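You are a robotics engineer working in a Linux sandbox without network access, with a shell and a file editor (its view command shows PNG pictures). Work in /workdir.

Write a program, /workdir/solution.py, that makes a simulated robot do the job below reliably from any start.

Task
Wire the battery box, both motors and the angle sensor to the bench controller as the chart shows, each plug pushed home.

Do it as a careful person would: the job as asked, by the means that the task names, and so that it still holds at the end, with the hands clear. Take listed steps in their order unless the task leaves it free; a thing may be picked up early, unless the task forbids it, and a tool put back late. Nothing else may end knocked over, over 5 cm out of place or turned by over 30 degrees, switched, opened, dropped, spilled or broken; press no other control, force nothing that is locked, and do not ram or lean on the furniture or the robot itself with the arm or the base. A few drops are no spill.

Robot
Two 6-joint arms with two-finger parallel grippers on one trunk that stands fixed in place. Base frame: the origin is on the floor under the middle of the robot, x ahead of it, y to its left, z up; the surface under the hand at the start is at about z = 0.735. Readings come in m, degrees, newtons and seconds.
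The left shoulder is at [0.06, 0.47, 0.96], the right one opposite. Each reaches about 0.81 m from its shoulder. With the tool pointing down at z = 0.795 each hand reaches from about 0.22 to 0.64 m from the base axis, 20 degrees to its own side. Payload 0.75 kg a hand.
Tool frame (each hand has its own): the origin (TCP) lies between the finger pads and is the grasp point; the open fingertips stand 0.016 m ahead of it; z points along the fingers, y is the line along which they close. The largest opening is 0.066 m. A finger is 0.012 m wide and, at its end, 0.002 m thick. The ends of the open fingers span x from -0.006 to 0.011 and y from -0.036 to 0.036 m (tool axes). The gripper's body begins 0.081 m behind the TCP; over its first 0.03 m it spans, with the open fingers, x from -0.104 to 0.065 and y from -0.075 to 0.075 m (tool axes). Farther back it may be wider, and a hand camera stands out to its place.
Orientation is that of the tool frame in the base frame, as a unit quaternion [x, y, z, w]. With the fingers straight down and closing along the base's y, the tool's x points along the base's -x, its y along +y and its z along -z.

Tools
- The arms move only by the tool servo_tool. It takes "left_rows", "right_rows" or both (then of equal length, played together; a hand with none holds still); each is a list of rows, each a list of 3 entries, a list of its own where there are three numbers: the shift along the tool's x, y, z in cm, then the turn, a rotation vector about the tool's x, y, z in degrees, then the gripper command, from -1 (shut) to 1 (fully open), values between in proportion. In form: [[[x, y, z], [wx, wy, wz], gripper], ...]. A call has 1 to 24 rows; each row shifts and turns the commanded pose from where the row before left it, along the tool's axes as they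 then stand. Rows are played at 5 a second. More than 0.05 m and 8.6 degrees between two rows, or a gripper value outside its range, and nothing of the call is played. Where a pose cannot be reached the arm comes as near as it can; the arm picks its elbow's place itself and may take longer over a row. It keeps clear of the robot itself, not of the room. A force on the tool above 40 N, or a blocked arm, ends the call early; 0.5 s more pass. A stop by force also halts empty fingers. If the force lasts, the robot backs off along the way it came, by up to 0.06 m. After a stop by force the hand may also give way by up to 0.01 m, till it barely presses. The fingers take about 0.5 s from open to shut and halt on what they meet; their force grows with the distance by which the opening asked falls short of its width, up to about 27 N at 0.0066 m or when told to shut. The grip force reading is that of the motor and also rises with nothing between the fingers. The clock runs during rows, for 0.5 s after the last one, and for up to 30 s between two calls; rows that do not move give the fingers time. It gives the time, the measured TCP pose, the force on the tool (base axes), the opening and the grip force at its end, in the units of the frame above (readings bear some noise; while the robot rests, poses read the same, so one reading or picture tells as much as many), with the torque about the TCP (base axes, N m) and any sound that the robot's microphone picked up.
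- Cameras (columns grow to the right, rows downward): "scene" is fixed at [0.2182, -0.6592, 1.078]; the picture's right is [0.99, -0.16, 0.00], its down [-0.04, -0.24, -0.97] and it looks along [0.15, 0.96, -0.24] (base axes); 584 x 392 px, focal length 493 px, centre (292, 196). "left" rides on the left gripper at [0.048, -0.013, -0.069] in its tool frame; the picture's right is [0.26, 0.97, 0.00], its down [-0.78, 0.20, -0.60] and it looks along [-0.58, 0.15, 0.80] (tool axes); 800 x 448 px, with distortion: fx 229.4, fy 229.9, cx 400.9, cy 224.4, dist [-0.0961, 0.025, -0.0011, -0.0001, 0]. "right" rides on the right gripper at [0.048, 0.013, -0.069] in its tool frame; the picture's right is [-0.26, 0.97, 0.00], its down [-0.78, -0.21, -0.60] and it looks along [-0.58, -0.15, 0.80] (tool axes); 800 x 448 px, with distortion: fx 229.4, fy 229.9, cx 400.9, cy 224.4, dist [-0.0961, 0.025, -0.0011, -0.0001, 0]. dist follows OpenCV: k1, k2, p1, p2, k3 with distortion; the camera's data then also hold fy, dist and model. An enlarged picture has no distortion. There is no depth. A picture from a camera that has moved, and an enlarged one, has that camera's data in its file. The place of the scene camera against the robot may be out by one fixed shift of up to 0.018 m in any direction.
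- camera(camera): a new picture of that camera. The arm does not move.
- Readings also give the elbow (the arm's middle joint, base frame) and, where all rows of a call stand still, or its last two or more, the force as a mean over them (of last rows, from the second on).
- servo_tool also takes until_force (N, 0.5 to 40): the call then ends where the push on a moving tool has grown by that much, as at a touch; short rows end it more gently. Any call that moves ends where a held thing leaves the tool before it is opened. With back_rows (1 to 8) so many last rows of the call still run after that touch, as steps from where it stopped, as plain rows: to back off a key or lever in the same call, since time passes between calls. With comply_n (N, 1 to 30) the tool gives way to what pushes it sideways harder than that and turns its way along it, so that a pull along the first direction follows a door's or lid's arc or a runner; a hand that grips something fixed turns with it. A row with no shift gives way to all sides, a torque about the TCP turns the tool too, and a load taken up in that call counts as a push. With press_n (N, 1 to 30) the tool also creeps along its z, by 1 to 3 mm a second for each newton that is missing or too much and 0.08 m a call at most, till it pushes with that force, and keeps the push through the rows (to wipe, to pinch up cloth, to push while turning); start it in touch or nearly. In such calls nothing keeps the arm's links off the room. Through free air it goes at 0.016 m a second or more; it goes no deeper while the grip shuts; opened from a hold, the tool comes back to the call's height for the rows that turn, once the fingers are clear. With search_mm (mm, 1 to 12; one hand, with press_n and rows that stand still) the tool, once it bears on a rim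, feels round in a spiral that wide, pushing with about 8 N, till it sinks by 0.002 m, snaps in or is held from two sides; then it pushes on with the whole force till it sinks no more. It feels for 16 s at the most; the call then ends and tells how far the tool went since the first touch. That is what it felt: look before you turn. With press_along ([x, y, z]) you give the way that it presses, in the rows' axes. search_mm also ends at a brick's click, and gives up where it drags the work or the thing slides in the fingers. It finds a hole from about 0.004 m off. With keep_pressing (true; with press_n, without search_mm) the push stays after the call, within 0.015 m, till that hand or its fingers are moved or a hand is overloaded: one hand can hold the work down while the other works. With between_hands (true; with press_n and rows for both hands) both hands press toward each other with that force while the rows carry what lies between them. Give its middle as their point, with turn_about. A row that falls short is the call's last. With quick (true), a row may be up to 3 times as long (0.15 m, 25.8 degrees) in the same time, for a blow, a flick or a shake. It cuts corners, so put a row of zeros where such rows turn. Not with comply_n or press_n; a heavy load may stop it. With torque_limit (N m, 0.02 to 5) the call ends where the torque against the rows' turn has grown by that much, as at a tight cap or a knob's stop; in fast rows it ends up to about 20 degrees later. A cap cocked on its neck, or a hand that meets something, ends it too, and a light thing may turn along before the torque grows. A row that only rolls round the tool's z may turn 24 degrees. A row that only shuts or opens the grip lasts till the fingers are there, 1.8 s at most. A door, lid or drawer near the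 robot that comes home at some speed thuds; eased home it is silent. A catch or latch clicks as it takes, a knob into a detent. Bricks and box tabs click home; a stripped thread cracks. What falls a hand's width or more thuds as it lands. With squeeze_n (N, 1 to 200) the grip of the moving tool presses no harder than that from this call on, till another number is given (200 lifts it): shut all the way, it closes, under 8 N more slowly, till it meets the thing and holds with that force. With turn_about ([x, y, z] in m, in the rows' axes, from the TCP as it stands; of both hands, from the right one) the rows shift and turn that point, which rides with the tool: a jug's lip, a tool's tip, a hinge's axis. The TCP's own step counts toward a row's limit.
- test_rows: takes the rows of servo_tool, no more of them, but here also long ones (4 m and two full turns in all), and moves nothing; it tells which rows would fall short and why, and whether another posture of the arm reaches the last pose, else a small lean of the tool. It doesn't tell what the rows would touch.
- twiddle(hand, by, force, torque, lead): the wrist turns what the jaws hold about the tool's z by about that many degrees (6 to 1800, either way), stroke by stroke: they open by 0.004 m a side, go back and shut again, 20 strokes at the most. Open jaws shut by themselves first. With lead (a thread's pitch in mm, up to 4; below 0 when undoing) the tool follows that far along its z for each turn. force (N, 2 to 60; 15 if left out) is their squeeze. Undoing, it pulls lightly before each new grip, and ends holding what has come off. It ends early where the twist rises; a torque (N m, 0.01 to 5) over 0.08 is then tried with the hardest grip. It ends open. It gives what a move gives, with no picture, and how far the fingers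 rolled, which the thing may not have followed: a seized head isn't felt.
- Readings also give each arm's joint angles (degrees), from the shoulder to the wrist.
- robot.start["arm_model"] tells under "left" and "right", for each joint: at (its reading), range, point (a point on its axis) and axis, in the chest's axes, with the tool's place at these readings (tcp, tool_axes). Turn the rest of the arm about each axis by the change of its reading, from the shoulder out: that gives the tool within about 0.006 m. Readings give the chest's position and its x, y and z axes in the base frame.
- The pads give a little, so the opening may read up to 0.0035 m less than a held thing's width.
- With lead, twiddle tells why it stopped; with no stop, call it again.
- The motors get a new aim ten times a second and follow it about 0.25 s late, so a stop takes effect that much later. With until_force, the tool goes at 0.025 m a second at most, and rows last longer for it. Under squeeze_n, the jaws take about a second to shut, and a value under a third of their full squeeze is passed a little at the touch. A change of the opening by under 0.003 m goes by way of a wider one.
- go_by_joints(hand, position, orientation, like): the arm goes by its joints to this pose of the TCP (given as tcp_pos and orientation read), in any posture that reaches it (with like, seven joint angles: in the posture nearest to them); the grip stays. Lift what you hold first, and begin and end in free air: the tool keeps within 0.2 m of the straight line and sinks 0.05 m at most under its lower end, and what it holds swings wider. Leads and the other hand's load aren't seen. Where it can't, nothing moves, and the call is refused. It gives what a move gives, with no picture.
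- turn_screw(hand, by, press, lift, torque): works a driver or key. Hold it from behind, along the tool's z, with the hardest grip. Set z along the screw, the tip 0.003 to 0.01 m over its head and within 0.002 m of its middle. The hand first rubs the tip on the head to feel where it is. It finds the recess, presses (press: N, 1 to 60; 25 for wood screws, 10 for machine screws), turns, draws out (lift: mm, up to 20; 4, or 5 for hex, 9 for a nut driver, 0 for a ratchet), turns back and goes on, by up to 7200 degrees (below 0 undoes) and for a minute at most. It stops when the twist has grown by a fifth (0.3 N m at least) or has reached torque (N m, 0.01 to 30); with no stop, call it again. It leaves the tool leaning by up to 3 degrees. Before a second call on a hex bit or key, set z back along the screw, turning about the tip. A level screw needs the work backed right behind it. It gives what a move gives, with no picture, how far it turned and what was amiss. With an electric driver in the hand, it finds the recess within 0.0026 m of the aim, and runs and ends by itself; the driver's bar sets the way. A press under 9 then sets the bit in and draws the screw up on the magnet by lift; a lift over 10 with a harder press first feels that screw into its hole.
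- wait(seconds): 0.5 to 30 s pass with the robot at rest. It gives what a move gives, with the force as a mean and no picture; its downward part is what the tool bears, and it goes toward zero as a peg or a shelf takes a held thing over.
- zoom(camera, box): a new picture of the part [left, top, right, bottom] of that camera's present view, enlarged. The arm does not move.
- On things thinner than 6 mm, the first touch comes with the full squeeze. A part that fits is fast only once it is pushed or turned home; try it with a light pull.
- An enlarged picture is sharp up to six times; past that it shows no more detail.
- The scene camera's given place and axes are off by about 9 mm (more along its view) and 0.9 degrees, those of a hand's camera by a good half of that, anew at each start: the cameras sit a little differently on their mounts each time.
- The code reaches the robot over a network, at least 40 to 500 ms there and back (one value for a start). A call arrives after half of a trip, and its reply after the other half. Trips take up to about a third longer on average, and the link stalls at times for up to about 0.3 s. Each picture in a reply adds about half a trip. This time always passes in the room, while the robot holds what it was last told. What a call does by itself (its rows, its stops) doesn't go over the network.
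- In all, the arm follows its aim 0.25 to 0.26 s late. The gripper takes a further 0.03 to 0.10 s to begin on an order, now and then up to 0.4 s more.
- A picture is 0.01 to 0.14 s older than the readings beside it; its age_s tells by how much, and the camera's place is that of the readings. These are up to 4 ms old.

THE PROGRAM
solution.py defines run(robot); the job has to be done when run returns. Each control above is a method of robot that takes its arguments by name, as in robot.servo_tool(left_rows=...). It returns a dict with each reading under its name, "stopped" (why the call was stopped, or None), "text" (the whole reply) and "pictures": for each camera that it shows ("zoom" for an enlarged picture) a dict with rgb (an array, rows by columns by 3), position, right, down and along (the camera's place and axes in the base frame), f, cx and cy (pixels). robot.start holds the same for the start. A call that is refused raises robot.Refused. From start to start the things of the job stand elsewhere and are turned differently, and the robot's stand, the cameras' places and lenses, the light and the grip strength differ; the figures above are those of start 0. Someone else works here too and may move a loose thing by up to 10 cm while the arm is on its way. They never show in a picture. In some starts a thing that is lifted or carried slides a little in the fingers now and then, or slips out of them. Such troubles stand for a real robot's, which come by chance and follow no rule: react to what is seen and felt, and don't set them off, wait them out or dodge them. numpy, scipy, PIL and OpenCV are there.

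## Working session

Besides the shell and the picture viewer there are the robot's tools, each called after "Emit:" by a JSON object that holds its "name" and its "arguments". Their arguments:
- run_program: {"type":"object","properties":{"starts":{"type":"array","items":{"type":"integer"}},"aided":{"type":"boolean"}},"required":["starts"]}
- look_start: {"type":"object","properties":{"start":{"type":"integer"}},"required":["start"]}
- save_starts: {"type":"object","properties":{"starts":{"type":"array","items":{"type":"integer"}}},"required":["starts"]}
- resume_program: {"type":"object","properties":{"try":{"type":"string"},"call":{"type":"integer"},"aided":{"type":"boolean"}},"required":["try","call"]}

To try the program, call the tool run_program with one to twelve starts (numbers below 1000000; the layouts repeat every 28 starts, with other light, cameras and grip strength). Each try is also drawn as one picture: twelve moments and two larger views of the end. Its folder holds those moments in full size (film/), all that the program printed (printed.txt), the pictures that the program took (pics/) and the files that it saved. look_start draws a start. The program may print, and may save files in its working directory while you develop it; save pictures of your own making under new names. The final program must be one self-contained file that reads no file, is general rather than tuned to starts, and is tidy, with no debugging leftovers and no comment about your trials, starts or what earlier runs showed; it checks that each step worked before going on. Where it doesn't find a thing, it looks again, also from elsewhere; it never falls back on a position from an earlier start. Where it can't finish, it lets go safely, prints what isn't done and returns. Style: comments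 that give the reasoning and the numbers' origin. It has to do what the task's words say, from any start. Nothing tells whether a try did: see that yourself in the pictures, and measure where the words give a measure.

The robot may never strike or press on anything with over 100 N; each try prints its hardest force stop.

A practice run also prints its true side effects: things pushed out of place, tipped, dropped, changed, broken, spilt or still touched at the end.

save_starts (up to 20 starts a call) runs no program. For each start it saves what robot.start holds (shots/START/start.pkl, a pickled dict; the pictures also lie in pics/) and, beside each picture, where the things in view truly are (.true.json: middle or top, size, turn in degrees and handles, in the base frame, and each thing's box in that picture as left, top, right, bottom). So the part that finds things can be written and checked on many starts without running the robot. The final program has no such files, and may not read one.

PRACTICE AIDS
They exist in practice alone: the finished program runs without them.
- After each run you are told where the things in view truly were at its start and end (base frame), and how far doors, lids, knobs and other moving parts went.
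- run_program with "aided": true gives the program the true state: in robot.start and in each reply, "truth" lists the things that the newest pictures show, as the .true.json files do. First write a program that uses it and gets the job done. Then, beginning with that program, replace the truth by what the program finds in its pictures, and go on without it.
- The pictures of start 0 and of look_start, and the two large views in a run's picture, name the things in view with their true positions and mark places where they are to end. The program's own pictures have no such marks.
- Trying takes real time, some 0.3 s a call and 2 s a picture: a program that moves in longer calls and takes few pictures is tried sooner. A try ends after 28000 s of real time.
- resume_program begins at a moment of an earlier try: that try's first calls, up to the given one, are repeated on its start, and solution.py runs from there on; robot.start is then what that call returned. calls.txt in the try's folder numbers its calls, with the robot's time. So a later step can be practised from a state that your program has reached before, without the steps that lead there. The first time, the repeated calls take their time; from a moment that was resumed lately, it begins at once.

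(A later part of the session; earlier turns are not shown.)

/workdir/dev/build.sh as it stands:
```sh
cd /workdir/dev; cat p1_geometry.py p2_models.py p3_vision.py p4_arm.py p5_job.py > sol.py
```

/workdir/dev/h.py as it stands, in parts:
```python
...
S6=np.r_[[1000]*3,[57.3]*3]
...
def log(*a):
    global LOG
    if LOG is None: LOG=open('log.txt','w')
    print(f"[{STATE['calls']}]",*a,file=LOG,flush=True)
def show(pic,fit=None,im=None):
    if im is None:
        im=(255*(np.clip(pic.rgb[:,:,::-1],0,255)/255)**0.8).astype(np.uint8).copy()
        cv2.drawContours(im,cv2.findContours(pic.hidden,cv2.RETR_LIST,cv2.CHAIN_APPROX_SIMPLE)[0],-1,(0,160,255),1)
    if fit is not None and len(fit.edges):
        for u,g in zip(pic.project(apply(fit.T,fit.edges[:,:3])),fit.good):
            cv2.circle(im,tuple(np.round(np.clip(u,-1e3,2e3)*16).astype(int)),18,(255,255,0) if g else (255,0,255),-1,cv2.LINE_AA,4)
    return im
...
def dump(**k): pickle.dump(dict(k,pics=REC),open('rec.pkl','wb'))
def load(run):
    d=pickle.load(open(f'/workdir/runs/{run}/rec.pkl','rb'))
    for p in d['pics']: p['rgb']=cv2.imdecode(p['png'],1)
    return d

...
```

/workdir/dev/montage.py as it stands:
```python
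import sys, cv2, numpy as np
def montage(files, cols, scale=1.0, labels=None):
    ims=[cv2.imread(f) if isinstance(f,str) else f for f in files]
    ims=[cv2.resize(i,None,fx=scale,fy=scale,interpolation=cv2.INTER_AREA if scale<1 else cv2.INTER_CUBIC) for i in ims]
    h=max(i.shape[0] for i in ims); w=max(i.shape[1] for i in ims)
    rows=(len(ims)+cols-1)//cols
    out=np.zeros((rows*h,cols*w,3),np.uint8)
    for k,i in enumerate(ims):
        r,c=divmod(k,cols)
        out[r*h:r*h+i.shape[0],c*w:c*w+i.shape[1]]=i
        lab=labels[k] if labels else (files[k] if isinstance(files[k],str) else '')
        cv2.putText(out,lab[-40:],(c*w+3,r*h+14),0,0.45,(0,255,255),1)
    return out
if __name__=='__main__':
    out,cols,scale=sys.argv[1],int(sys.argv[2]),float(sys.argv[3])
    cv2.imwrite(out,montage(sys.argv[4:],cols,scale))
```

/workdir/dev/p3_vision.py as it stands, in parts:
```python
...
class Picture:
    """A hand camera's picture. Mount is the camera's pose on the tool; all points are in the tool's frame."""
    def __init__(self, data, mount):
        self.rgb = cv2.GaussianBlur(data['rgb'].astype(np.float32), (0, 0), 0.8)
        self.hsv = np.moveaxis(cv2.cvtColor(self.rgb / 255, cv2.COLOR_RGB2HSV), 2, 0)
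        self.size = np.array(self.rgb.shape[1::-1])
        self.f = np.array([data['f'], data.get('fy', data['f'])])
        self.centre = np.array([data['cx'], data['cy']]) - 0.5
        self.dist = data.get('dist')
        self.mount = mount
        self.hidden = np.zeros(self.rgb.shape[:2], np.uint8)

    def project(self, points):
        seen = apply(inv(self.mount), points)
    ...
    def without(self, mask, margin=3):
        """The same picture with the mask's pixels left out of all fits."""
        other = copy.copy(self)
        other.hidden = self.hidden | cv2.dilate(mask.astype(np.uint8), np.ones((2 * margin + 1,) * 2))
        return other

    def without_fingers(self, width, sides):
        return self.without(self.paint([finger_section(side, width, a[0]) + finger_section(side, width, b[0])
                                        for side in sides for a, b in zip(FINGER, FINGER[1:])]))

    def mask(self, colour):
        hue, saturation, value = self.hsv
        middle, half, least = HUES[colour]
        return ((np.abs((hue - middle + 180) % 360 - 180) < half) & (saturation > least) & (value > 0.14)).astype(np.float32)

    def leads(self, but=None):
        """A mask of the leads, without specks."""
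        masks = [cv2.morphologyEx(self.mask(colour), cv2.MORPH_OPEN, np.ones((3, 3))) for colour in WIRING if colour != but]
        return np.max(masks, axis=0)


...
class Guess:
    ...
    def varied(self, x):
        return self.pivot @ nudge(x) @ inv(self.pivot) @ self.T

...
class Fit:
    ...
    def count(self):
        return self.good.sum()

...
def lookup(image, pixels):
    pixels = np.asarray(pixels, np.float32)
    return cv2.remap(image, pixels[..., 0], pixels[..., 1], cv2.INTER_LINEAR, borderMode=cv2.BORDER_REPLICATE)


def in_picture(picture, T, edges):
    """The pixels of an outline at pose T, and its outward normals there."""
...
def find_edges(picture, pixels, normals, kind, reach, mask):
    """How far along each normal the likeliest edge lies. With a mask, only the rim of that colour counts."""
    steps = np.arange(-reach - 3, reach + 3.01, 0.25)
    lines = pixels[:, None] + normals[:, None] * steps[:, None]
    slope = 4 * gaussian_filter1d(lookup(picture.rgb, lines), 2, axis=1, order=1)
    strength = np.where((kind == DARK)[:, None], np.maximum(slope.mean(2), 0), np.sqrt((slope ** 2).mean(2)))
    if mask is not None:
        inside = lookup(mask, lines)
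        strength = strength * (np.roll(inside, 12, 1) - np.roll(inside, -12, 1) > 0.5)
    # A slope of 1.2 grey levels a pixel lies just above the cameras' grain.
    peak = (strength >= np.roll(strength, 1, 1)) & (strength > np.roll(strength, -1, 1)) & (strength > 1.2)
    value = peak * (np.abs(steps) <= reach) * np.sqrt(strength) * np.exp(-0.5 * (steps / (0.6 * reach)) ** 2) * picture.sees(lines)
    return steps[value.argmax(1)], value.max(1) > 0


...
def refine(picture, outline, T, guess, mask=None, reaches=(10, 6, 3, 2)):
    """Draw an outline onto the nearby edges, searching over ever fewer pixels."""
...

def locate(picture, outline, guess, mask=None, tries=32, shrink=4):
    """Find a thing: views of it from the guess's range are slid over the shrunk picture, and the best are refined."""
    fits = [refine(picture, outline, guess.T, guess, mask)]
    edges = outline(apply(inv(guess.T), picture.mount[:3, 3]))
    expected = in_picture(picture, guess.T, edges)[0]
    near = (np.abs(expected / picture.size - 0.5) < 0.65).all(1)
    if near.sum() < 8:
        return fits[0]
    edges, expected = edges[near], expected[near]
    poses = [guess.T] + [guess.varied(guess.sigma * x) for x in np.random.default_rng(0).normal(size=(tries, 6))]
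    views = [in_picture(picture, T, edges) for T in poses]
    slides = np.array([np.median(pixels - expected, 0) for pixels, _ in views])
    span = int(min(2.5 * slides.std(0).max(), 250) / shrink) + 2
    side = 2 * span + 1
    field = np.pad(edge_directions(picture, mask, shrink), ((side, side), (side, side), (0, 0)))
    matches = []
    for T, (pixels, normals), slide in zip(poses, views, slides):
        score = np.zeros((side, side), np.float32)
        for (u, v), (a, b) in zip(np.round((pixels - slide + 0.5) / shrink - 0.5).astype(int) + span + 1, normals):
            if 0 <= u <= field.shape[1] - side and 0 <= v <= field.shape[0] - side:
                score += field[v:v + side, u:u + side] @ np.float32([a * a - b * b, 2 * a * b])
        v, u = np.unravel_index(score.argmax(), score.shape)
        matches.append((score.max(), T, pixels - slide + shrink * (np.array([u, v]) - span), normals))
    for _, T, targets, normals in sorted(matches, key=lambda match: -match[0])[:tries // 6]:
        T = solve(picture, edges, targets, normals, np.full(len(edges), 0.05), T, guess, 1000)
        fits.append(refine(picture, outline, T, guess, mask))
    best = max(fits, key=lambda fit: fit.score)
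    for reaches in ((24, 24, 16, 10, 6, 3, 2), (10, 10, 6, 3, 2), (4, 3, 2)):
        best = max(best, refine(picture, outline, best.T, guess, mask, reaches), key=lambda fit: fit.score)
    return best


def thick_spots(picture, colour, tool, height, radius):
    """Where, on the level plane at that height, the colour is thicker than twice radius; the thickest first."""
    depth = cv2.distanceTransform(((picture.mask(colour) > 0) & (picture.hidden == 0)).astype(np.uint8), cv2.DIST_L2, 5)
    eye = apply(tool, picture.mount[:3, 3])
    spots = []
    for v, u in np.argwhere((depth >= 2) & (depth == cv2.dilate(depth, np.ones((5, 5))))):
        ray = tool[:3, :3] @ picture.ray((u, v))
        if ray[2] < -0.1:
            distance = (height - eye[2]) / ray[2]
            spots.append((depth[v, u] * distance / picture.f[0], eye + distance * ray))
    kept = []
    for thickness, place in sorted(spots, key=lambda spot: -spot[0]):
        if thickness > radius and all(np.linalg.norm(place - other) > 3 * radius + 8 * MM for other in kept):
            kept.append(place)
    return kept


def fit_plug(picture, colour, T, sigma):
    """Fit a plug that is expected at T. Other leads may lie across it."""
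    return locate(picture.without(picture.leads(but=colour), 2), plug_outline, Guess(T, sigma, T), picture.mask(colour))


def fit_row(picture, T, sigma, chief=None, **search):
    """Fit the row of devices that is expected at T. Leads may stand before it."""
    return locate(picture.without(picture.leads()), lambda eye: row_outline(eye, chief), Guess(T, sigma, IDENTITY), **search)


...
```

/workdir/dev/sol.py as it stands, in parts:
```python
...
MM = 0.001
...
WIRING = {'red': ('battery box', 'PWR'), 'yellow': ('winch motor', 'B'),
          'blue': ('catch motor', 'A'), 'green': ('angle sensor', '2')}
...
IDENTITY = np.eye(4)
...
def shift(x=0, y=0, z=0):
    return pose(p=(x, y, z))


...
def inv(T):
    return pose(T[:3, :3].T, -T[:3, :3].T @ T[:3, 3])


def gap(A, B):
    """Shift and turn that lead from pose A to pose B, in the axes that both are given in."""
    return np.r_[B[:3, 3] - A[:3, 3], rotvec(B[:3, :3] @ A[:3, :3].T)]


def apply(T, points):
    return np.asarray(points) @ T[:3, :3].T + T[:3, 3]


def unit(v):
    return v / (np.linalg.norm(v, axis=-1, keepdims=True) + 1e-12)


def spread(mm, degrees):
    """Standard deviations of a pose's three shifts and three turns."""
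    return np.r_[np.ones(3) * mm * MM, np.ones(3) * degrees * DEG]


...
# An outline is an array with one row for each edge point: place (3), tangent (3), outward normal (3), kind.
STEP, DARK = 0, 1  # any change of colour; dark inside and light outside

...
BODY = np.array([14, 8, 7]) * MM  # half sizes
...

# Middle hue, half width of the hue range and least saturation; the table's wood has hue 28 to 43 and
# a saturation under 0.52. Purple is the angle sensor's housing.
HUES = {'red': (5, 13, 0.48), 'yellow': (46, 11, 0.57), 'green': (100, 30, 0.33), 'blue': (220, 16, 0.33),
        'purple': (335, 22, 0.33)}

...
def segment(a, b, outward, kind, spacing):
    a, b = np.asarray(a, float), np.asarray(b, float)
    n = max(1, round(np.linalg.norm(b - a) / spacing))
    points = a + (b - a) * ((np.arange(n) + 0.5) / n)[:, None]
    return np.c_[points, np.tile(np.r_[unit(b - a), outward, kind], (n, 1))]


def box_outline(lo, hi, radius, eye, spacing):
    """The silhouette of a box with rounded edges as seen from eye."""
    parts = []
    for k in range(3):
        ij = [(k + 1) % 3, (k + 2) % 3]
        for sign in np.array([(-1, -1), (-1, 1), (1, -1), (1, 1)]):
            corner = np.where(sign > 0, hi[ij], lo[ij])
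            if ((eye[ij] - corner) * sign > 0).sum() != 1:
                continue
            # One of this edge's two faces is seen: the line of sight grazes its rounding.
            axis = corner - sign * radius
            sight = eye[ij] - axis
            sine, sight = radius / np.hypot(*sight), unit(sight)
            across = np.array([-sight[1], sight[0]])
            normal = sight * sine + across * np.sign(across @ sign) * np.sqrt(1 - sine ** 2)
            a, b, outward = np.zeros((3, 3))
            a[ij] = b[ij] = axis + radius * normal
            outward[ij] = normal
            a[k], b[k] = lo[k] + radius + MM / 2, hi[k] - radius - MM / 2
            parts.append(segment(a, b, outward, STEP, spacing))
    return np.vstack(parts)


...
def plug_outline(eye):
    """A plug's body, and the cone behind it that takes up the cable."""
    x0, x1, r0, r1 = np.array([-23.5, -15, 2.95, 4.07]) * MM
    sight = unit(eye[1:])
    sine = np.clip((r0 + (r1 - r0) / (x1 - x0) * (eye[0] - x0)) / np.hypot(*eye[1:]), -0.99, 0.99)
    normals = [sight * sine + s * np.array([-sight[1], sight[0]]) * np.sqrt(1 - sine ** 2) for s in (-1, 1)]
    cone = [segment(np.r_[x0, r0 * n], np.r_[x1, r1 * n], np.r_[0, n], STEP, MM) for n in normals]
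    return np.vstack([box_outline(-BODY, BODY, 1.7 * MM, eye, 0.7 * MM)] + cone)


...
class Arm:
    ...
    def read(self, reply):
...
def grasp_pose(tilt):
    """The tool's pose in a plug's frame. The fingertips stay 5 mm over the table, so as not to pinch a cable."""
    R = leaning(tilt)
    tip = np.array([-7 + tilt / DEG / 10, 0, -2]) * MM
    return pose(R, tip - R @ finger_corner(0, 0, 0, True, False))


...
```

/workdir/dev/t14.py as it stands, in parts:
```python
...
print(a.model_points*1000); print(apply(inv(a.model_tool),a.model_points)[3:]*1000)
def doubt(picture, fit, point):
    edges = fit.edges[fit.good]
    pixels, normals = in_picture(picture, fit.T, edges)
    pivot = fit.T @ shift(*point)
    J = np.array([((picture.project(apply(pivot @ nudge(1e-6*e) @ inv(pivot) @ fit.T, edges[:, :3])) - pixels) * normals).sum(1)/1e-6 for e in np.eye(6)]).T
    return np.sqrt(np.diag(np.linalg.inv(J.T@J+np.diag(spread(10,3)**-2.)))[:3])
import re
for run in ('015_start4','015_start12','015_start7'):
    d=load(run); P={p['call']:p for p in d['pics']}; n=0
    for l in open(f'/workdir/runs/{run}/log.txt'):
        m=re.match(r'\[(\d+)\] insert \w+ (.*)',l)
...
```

View /workdir/view/m.jpg

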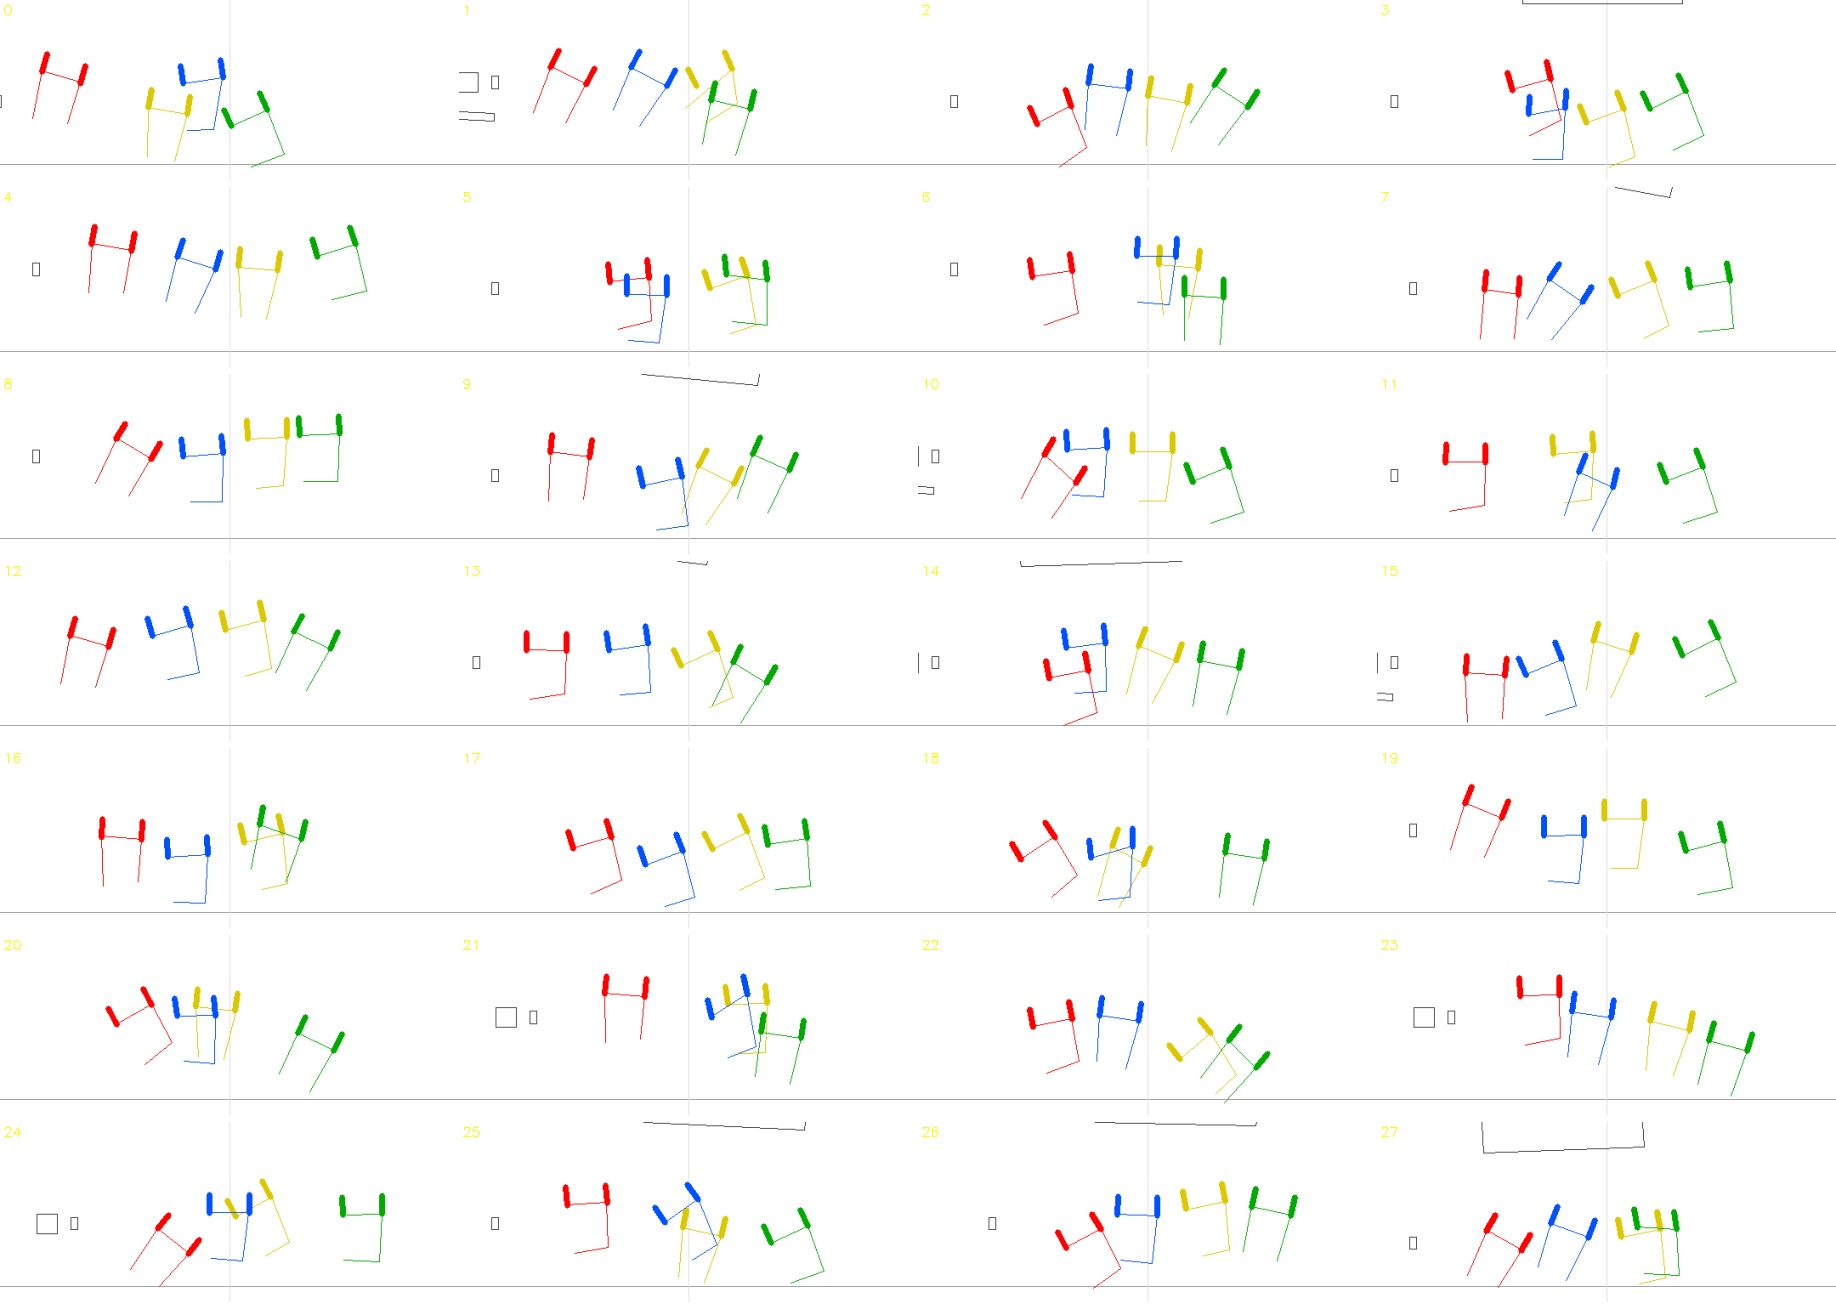

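```bash
cd /workdir/dev; cat > t15.py <<'EOF'
import h,sys
from h import *
from montage import montage
ims=[]
for run,c in (('015_start6',250),('015_start8',421),('015_start10',246),('015_start11',152),('015_start6',272),('015_start4',145)):
    d=load(run); p={p['call']:p for p in d['pics']}[c]
    print(run,c,p['who'],p['f'])
    ims.append(cv2.imread(f'/workdir/runs/{run}/v{c:03d}.jpg')[:,150:650])
cv2.imwrite('/workdir/view/m.jpg',montage(ims,3,1.0))
EOF
python t15.py
```

```text
015_start6 250 grip 590.9
015_start8 421 grip 616.0
015_start10 246 grip 706.0
015_start11 152 grip 650.2
015_start6 272 grip 596.4
015_start4 145 grip 677.6
```

View /workdir/view/m.jpg

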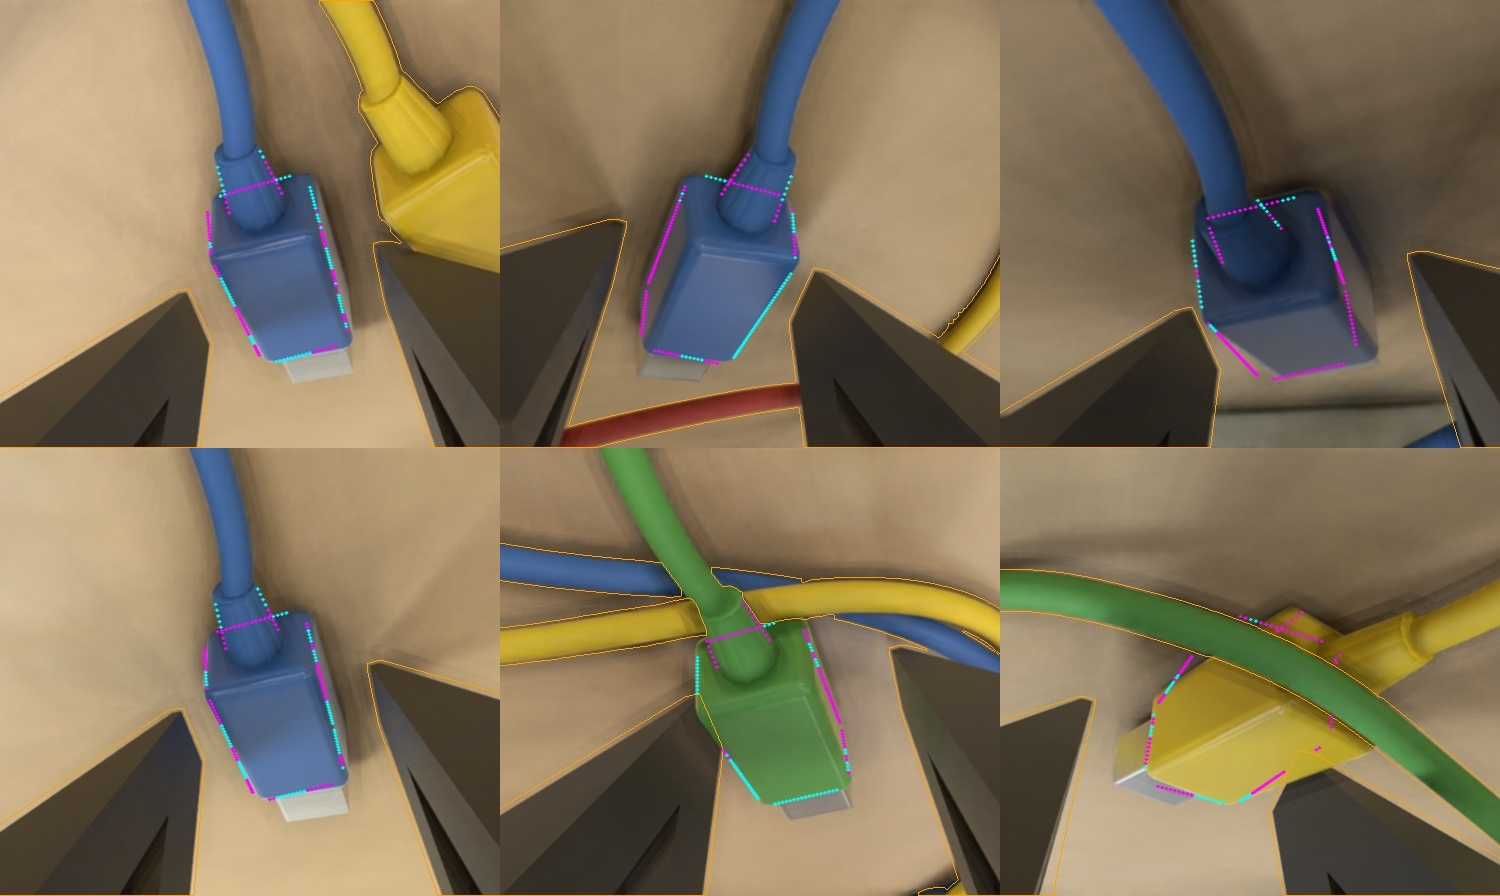

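```bash
cd /workdir/dev; mkdir -p old15; cp p1*.py p2*.py p3*.py p4*.py p5*.py sol.py h.py old15/; cp sol.py sol15.py
python - <<'EOF'
import re
def sub(f,a,b):
    s=open(f).read(); assert s.count(a)==1,(f,a,s.count(a)); open(f,'w').write(s.replace(a,b))
f='p2_models.py'
sub(f,"STEP, DARK = 0, 1  # any change of colour; dark inside and light outside",
"""# Kinds: any change of colour; the same, but the face is seen so flat that its sheen hides its colour; dark inside.
STEP, SHEEN, DARK = range(3)""")
sub(f,"""# Middle hue, half width of the hue range and least saturation; the table's wood has hue 28 to 43 and
# a saturation under 0.52. Purple is the angle sensor's housing.
HUES = {'red': (5, 13, 0.48), 'yellow': (46, 11, 0.57), 'green': (100, 30, 0.33), 'blue': (220, 16, 0.33),
        'purple': (335, 22, 0.33)}""",
"""# Middle hue, half width of the hue range, least and most saturation. Purple is the angle sensor's housing.
HUES = {'red': (5, 13, 0.48, 1), 'yellow': (46, 11, 0.57, 1), 'green': (100, 30, 0.33, 1), 'blue': (220, 16, 0.33, 1),
        'purple': (335, 22, 0.33, 1), 'wood': (34, 13, 0.17, 0.55)}""")
sub(f,"""            parts.append(segment(a, b, outward, STEP, spacing))""",
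"""            cosine = ((eye[ij] - corner) * sign).max() / np.linalg.norm(eye - (a + b) / 2)
            parts.append(segment(a, b, outward, SHEEN if cosine < 0.45 else STEP, spacing))""")
sub(f,"""    cone = [segment(np.r_[x0, r0 * n], np.r_[x1, r1 * n], np.r_[0, n], STEP, MM) for n in normals]
    return np.vstack([box_outline(-BODY, BODY, 1.7 * MM, eye, 0.7 * MM)] + cone)""",
"""    cone = np.vstack([segment(np.r_[x0, r0 * n], np.r_[x1, r1 * n], np.r_[0, n], STEP, MM) for n in normals])
    body = box_outline(-BODY, BODY, 1.7 * MM, eye, 0.7 * MM)
    # Where the line of sight meets both of them there is no rim.
    axis = np.outer(np.arange(-30, -14, 3) * MM, [1, 0, 0])
    past_cone = np.linalg.norm(np.cross(unit(body[:, None, :3] - eye), axis - eye), axis=2).min(1) > r1
    enter, leave = np.sort([(side * BODY - eye) / (cone[:, :3] - eye) for side in (-1, 1)], axis=0)
    return np.vstack([body[past_cone], cone[enter.max(1) > leave.min(1)]])""")
f='p3_vision.py'
sub(f,"""        self.hidden = np.zeros(self.rgb.shape[:2], np.uint8)
""","""        self.hidden = np.zeros(self.rgb.shape[:2], np.uint8)
        self.wood = self.mask('wood')
""")
sub(f,"""        middle, half, least = HUES[colour]
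        return ((np.abs((hue - middle + 180) % 360 - 180) < half) & (saturation > least) & (value > 0.14)).astype(np.float32)""",
"""        middle, half, least, most = HUES[colour]
        alike = (np.abs((hue - middle + 180) % 360 - 180) < half) & (least < saturation) & (saturation <= most)
        return (alike & (value > 0.14)).astype(np.float32)""")
sub(f,"""        inside = lookup(mask, lines)
""","""        # A sheeny face can only be told from the table, if that lies beyond it.
        sheen = (kind == SHEEN)[:, None] & (lookup(picture.wood, (pixels + 30 * normals)[:, None]) > 0.5)
        inside = np.where(sheen, 1 - lookup(picture.wood, lines), lookup(mask, lines))
""")
sub(f,"""def locate(picture, outline, guess, mask=None, tries=32, shrink=4):""","""def locate(picture, outline, guess, mask=None, tries=32):""")
sub(f,"""    edges, expected = edges[near], expected[near]
""","""    edges, expected = edges[near], expected[near]
    # A shrunk pixel is not to be much over 3 mm, or the sockets' rims run together.
    distance = np.median(np.linalg.norm(apply(guess.T, edges[:, :3]) - picture.mount[:3, 3], axis=1))
    shrink = 4 if picture.f[0] * MM / distance > 1.2 else 2
""")
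sub(f,"""        fits.append(refine(picture, outline, T, guess, mask))
""","""        fits.append(refine(picture, outline, T, guess, mask, (2.5 * shrink, 1.5 * shrink, 3, 2)))
""")
sub(f,"""def thick_spots(""",'''def doubt(picture, fit, point):
    """How far a point of a fitted thing may be out along each of its axes, if each edge is good to a pixel."""
    edges = fit.edges[fit.good]
    pixels, normals = in_picture(picture, fit.T, edges)
    guess = Guess(fit.T, spread(10, 3), fit.T @ shift(*point))
    J = np.array([((picture.project(apply(guess.varied(1e-6 * e), edges[:, :3])) - pixels) * normals).sum(1) / 1e-6 for e in np.eye(6)])
    return np.sqrt(np.diag(np.linalg.inv(J @ J.T + np.diag(guess.sigma ** -2.0)))[:3])


def thick_spots(''')
sub(f,'''def fit_plug(picture, colour, T, sigma):
    """Fit a plug that is expected at T. Other leads may lie across it."""
    return locate(picture.without(picture.leads(but=colour), 2), plug_outline, Guess(T, sigma, T), picture.mask(colour))''',
'''def fit_plug(picture, colour, T, sigma, pivot=0.0):
    """Fit a plug that is expected at T, turned if at all about that point of its axis. Other leads may lie across it."""
    guess = Guess(T, sigma, T @ shift(pivot))
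    return locate(picture.without(picture.leads(but=colour), 2), plug_outline, guess, picture.mask(colour))''')
sub(f,'''def fit_row(picture, T, sigma, chief=None, **search):''','''def fit_row(picture, T, sigma, chief=None, tries=32):''')
sub(f,'''Guess(T, sigma, IDENTITY), **search)''','''Guess(T, sigma, IDENTITY), tries=tries)''')
EOF
sh build.sh
cat > t16.py <<'EOF'
import h,sys,re
from h import *
import sol15
from montage import montage
from multiprocessing import Pool
def work(run):
    d=load(run); P={p['call']:p for p in d['pics']}; out=[]
    for l in open(f'/workdir/runs/{run}/log.txt'):
        m=re.match(r'\[(\d+)\] pick \w+ (\w+) \S.*? (0\.\d+)$',l.strip())
        if m: col=m[2]; tilt=float(m[3])
        m=re.match(r'\[(\d+)\] push_again (.*)',l.strip())
        if m: col=None
        m=re.match(r'\[(\d+)\]   (grip|sight)/plug: (\d+)/(\d+)',l)
        if m and col and int(m[1])<420:
            p=P[int(m[1])]; res=[]
            T=inv(grasp_pose(tilt)); 
            if m[2]=='grip': T=inv(shift(z=0.003)@grasp_pose(tilt)); sig=spread(2,2); fing=(-1,1)
            else: sig=spread(np.array([2, 0.4, 2]), np.array([0.8, 4, 0.8])); fing=[np.sign(p['mount'][1,3])]
            for S in (sol15,sol):
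                pic=S.Picture(p,p['mount']).without_fingers(p['width'],fing)
                f=S.fit_plug(pic,col,T,sig); res.append((f.count,f.share,gap(IDENTITY,inv(T)@f.T)*S6))
            out.append((run,int(m[1]),m[2],col,res,show(pic,f)[::2,150:650:2]))
    return out
if __name__=='__main__':
    with Pool(2) as pool: R=sum(pool.map(work,[f'015_start{i}' for i in (3,5,6,8,9,10,11,12)]),[])
    pickle.dump(R,open('/tmp/t16.pkl','wb'))
    for who in ('grip','sight'):
        for col in WIRING:
            r=[x[4] for x in R if x[2]==who and x[3]==col]
            for k in (0,1):
                d=np.array([x[k][2] for x in r])
                print(who,col,len(r),'share%',np.percentile([100*x[k][1] for x in r],[0,10,50]).round(),'count',np.percentile([x[k][0] for x in r],[0,10,50]).round(),'med',np.median(d,0),'iqr',np.subtract(*np.percentile(d,[84,16],axis=0))/2)
EOF
time python t16.py
```

```text
grip red 16 share% [72. 74. 85.] count [107. 110. 126.] med [0.8 0.4 0.2 0.7 0.2 0.1] iqr [0.8 1.1 0.6 1.6 0.9 0.4]
grip red 16 share% [86. 94. 98.] count [110. 119. 126.] med [ 0.9  0.3  0.3 -0.2  0.1 -0.1] iqr [0.8 1.  0.7 1.  1.  0.3]
grip yellow 23 share% [57. 79. 83.] count [ 76. 109. 121.] med [ 0.4 -0.1  0.5  0.  -0.1  0.1] iqr [1.  1.3 1.2 0.4 0.8 0.4]
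grip yellow 23 share% [79. 84. 95.] count [ 85.  98. 116.] med [ 0.3 -0.1  0.5  0.1 -0.1  0.1] iqr [0.9 1.3 1.2 0.5 0.8 0.4]
grip blue 26 share% [30. 47. 68.] count [24. 64. 95.] med [ 1.2 -0.1  0.4  0.9 -0.4 -0.1] iqr [0.8 1.8 1.4 1.9 0.7 1.5]
grip blue 26 share% [42. 62. 90.] count [ 22.  71. 112.] med [ 0.8 -0.2  0.8  0.6  0.2 -0.1] iqr [0.9 1.8 1.4 1.7 1.  0.7]
grip green 20 share% [42. 56. 85.] count [ 54.  80. 125.] med [ 0.4 -0.5  1.  -2.2  0.1 -0.4] iqr [1.3 0.6 1.1 1.8 1.  0.7]
grip green 20 share% [64. 84. 98.] count [ 67.  96. 125.] med [-0.  -0.1  1.5 -0.3  0.6 -0.2] iqr [1.2 0.6 1.1 1.4 0.8 0.2]
sight red 38 share% [77. 80. 83.] count [86. 88. 91.] med [-0.4  0.2  0.9 -0.3 -1.2  0.1] iqr [0.5 0.1 1.2 0.3 1.3 0.5]
sight red 38 share% [88. 93. 97.] count [82. 84. 89.] med [-0.4  0.2  0.9 -0.3 -1.2  0.1] iqr [0.5 0.1 1.2 0.3 1.2 0.5]
sight yellow 39 share% [40. 67. 79.] count [49. 74. 89.] med [ 0.3  0.   0.1 -0.  -1.6  0.1] iqr [1.2 0.2 2.7 0.3 3.2 0.5]
sight yellow 39 share% [52. 73. 95.] count [41. 70. 85.] med [ 0.3  0.   0.1 -0.  -1.7  0.2] iqr [1.2 0.2 2.7 0.3 3.2 0.5]
sight blue 31 share% [62. 71. 77.] count [68. 72. 83.] med [-0.6  0.2  1.6 -0.1  0.4 -0.1] iqr [0.6 0.5 0.6 0.3 1.6 0.7]
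sight blue 31 share% [80. 84. 92.] count [63. 72. 82.] med [-0.4  0.1  1.8 -0.2  0.4  0. ] iqr [0.7 0.3 0.7 0.4 1.8 0.6]
sight green 41 share% [55. 63. 80.] count [65. 75. 89.] med [ 0.2 -0.2 -0.3 -0.  -0.3 -0.3] iqr [0.9 0.1 0.7 0.3 1.7 0.6]
sight green 41 share% [78. 82. 96.] count [72. 77. 87.] med [ 0.1 -0.2  0.   0.1 -0.1 -0.3] iqr [1.  0.1 0.9 0.4 1.6 0.7]
real	1m31.787s
user	2m55.701s
sys	0m2.880s
```

```bash
cd /workdir/dev; python - <<'EOF'
import pickle,cv2,numpy as np
from montage import montage
R=pickle.load(open('/tmp/t16.pkl','rb'))
R.sort(key=lambda x:x[4][1][1])
W=R[:12]
cv2.imwrite('/workdir/view/m.jpg',montage([x[5] for x in W],6,1.2,[f'{x[0][9:]} {x[1]} {x[2]} {x[4][1][0]} {x[4][1][1]:.2f}' for x in W]))
EOF
```

```text
(no output)
```

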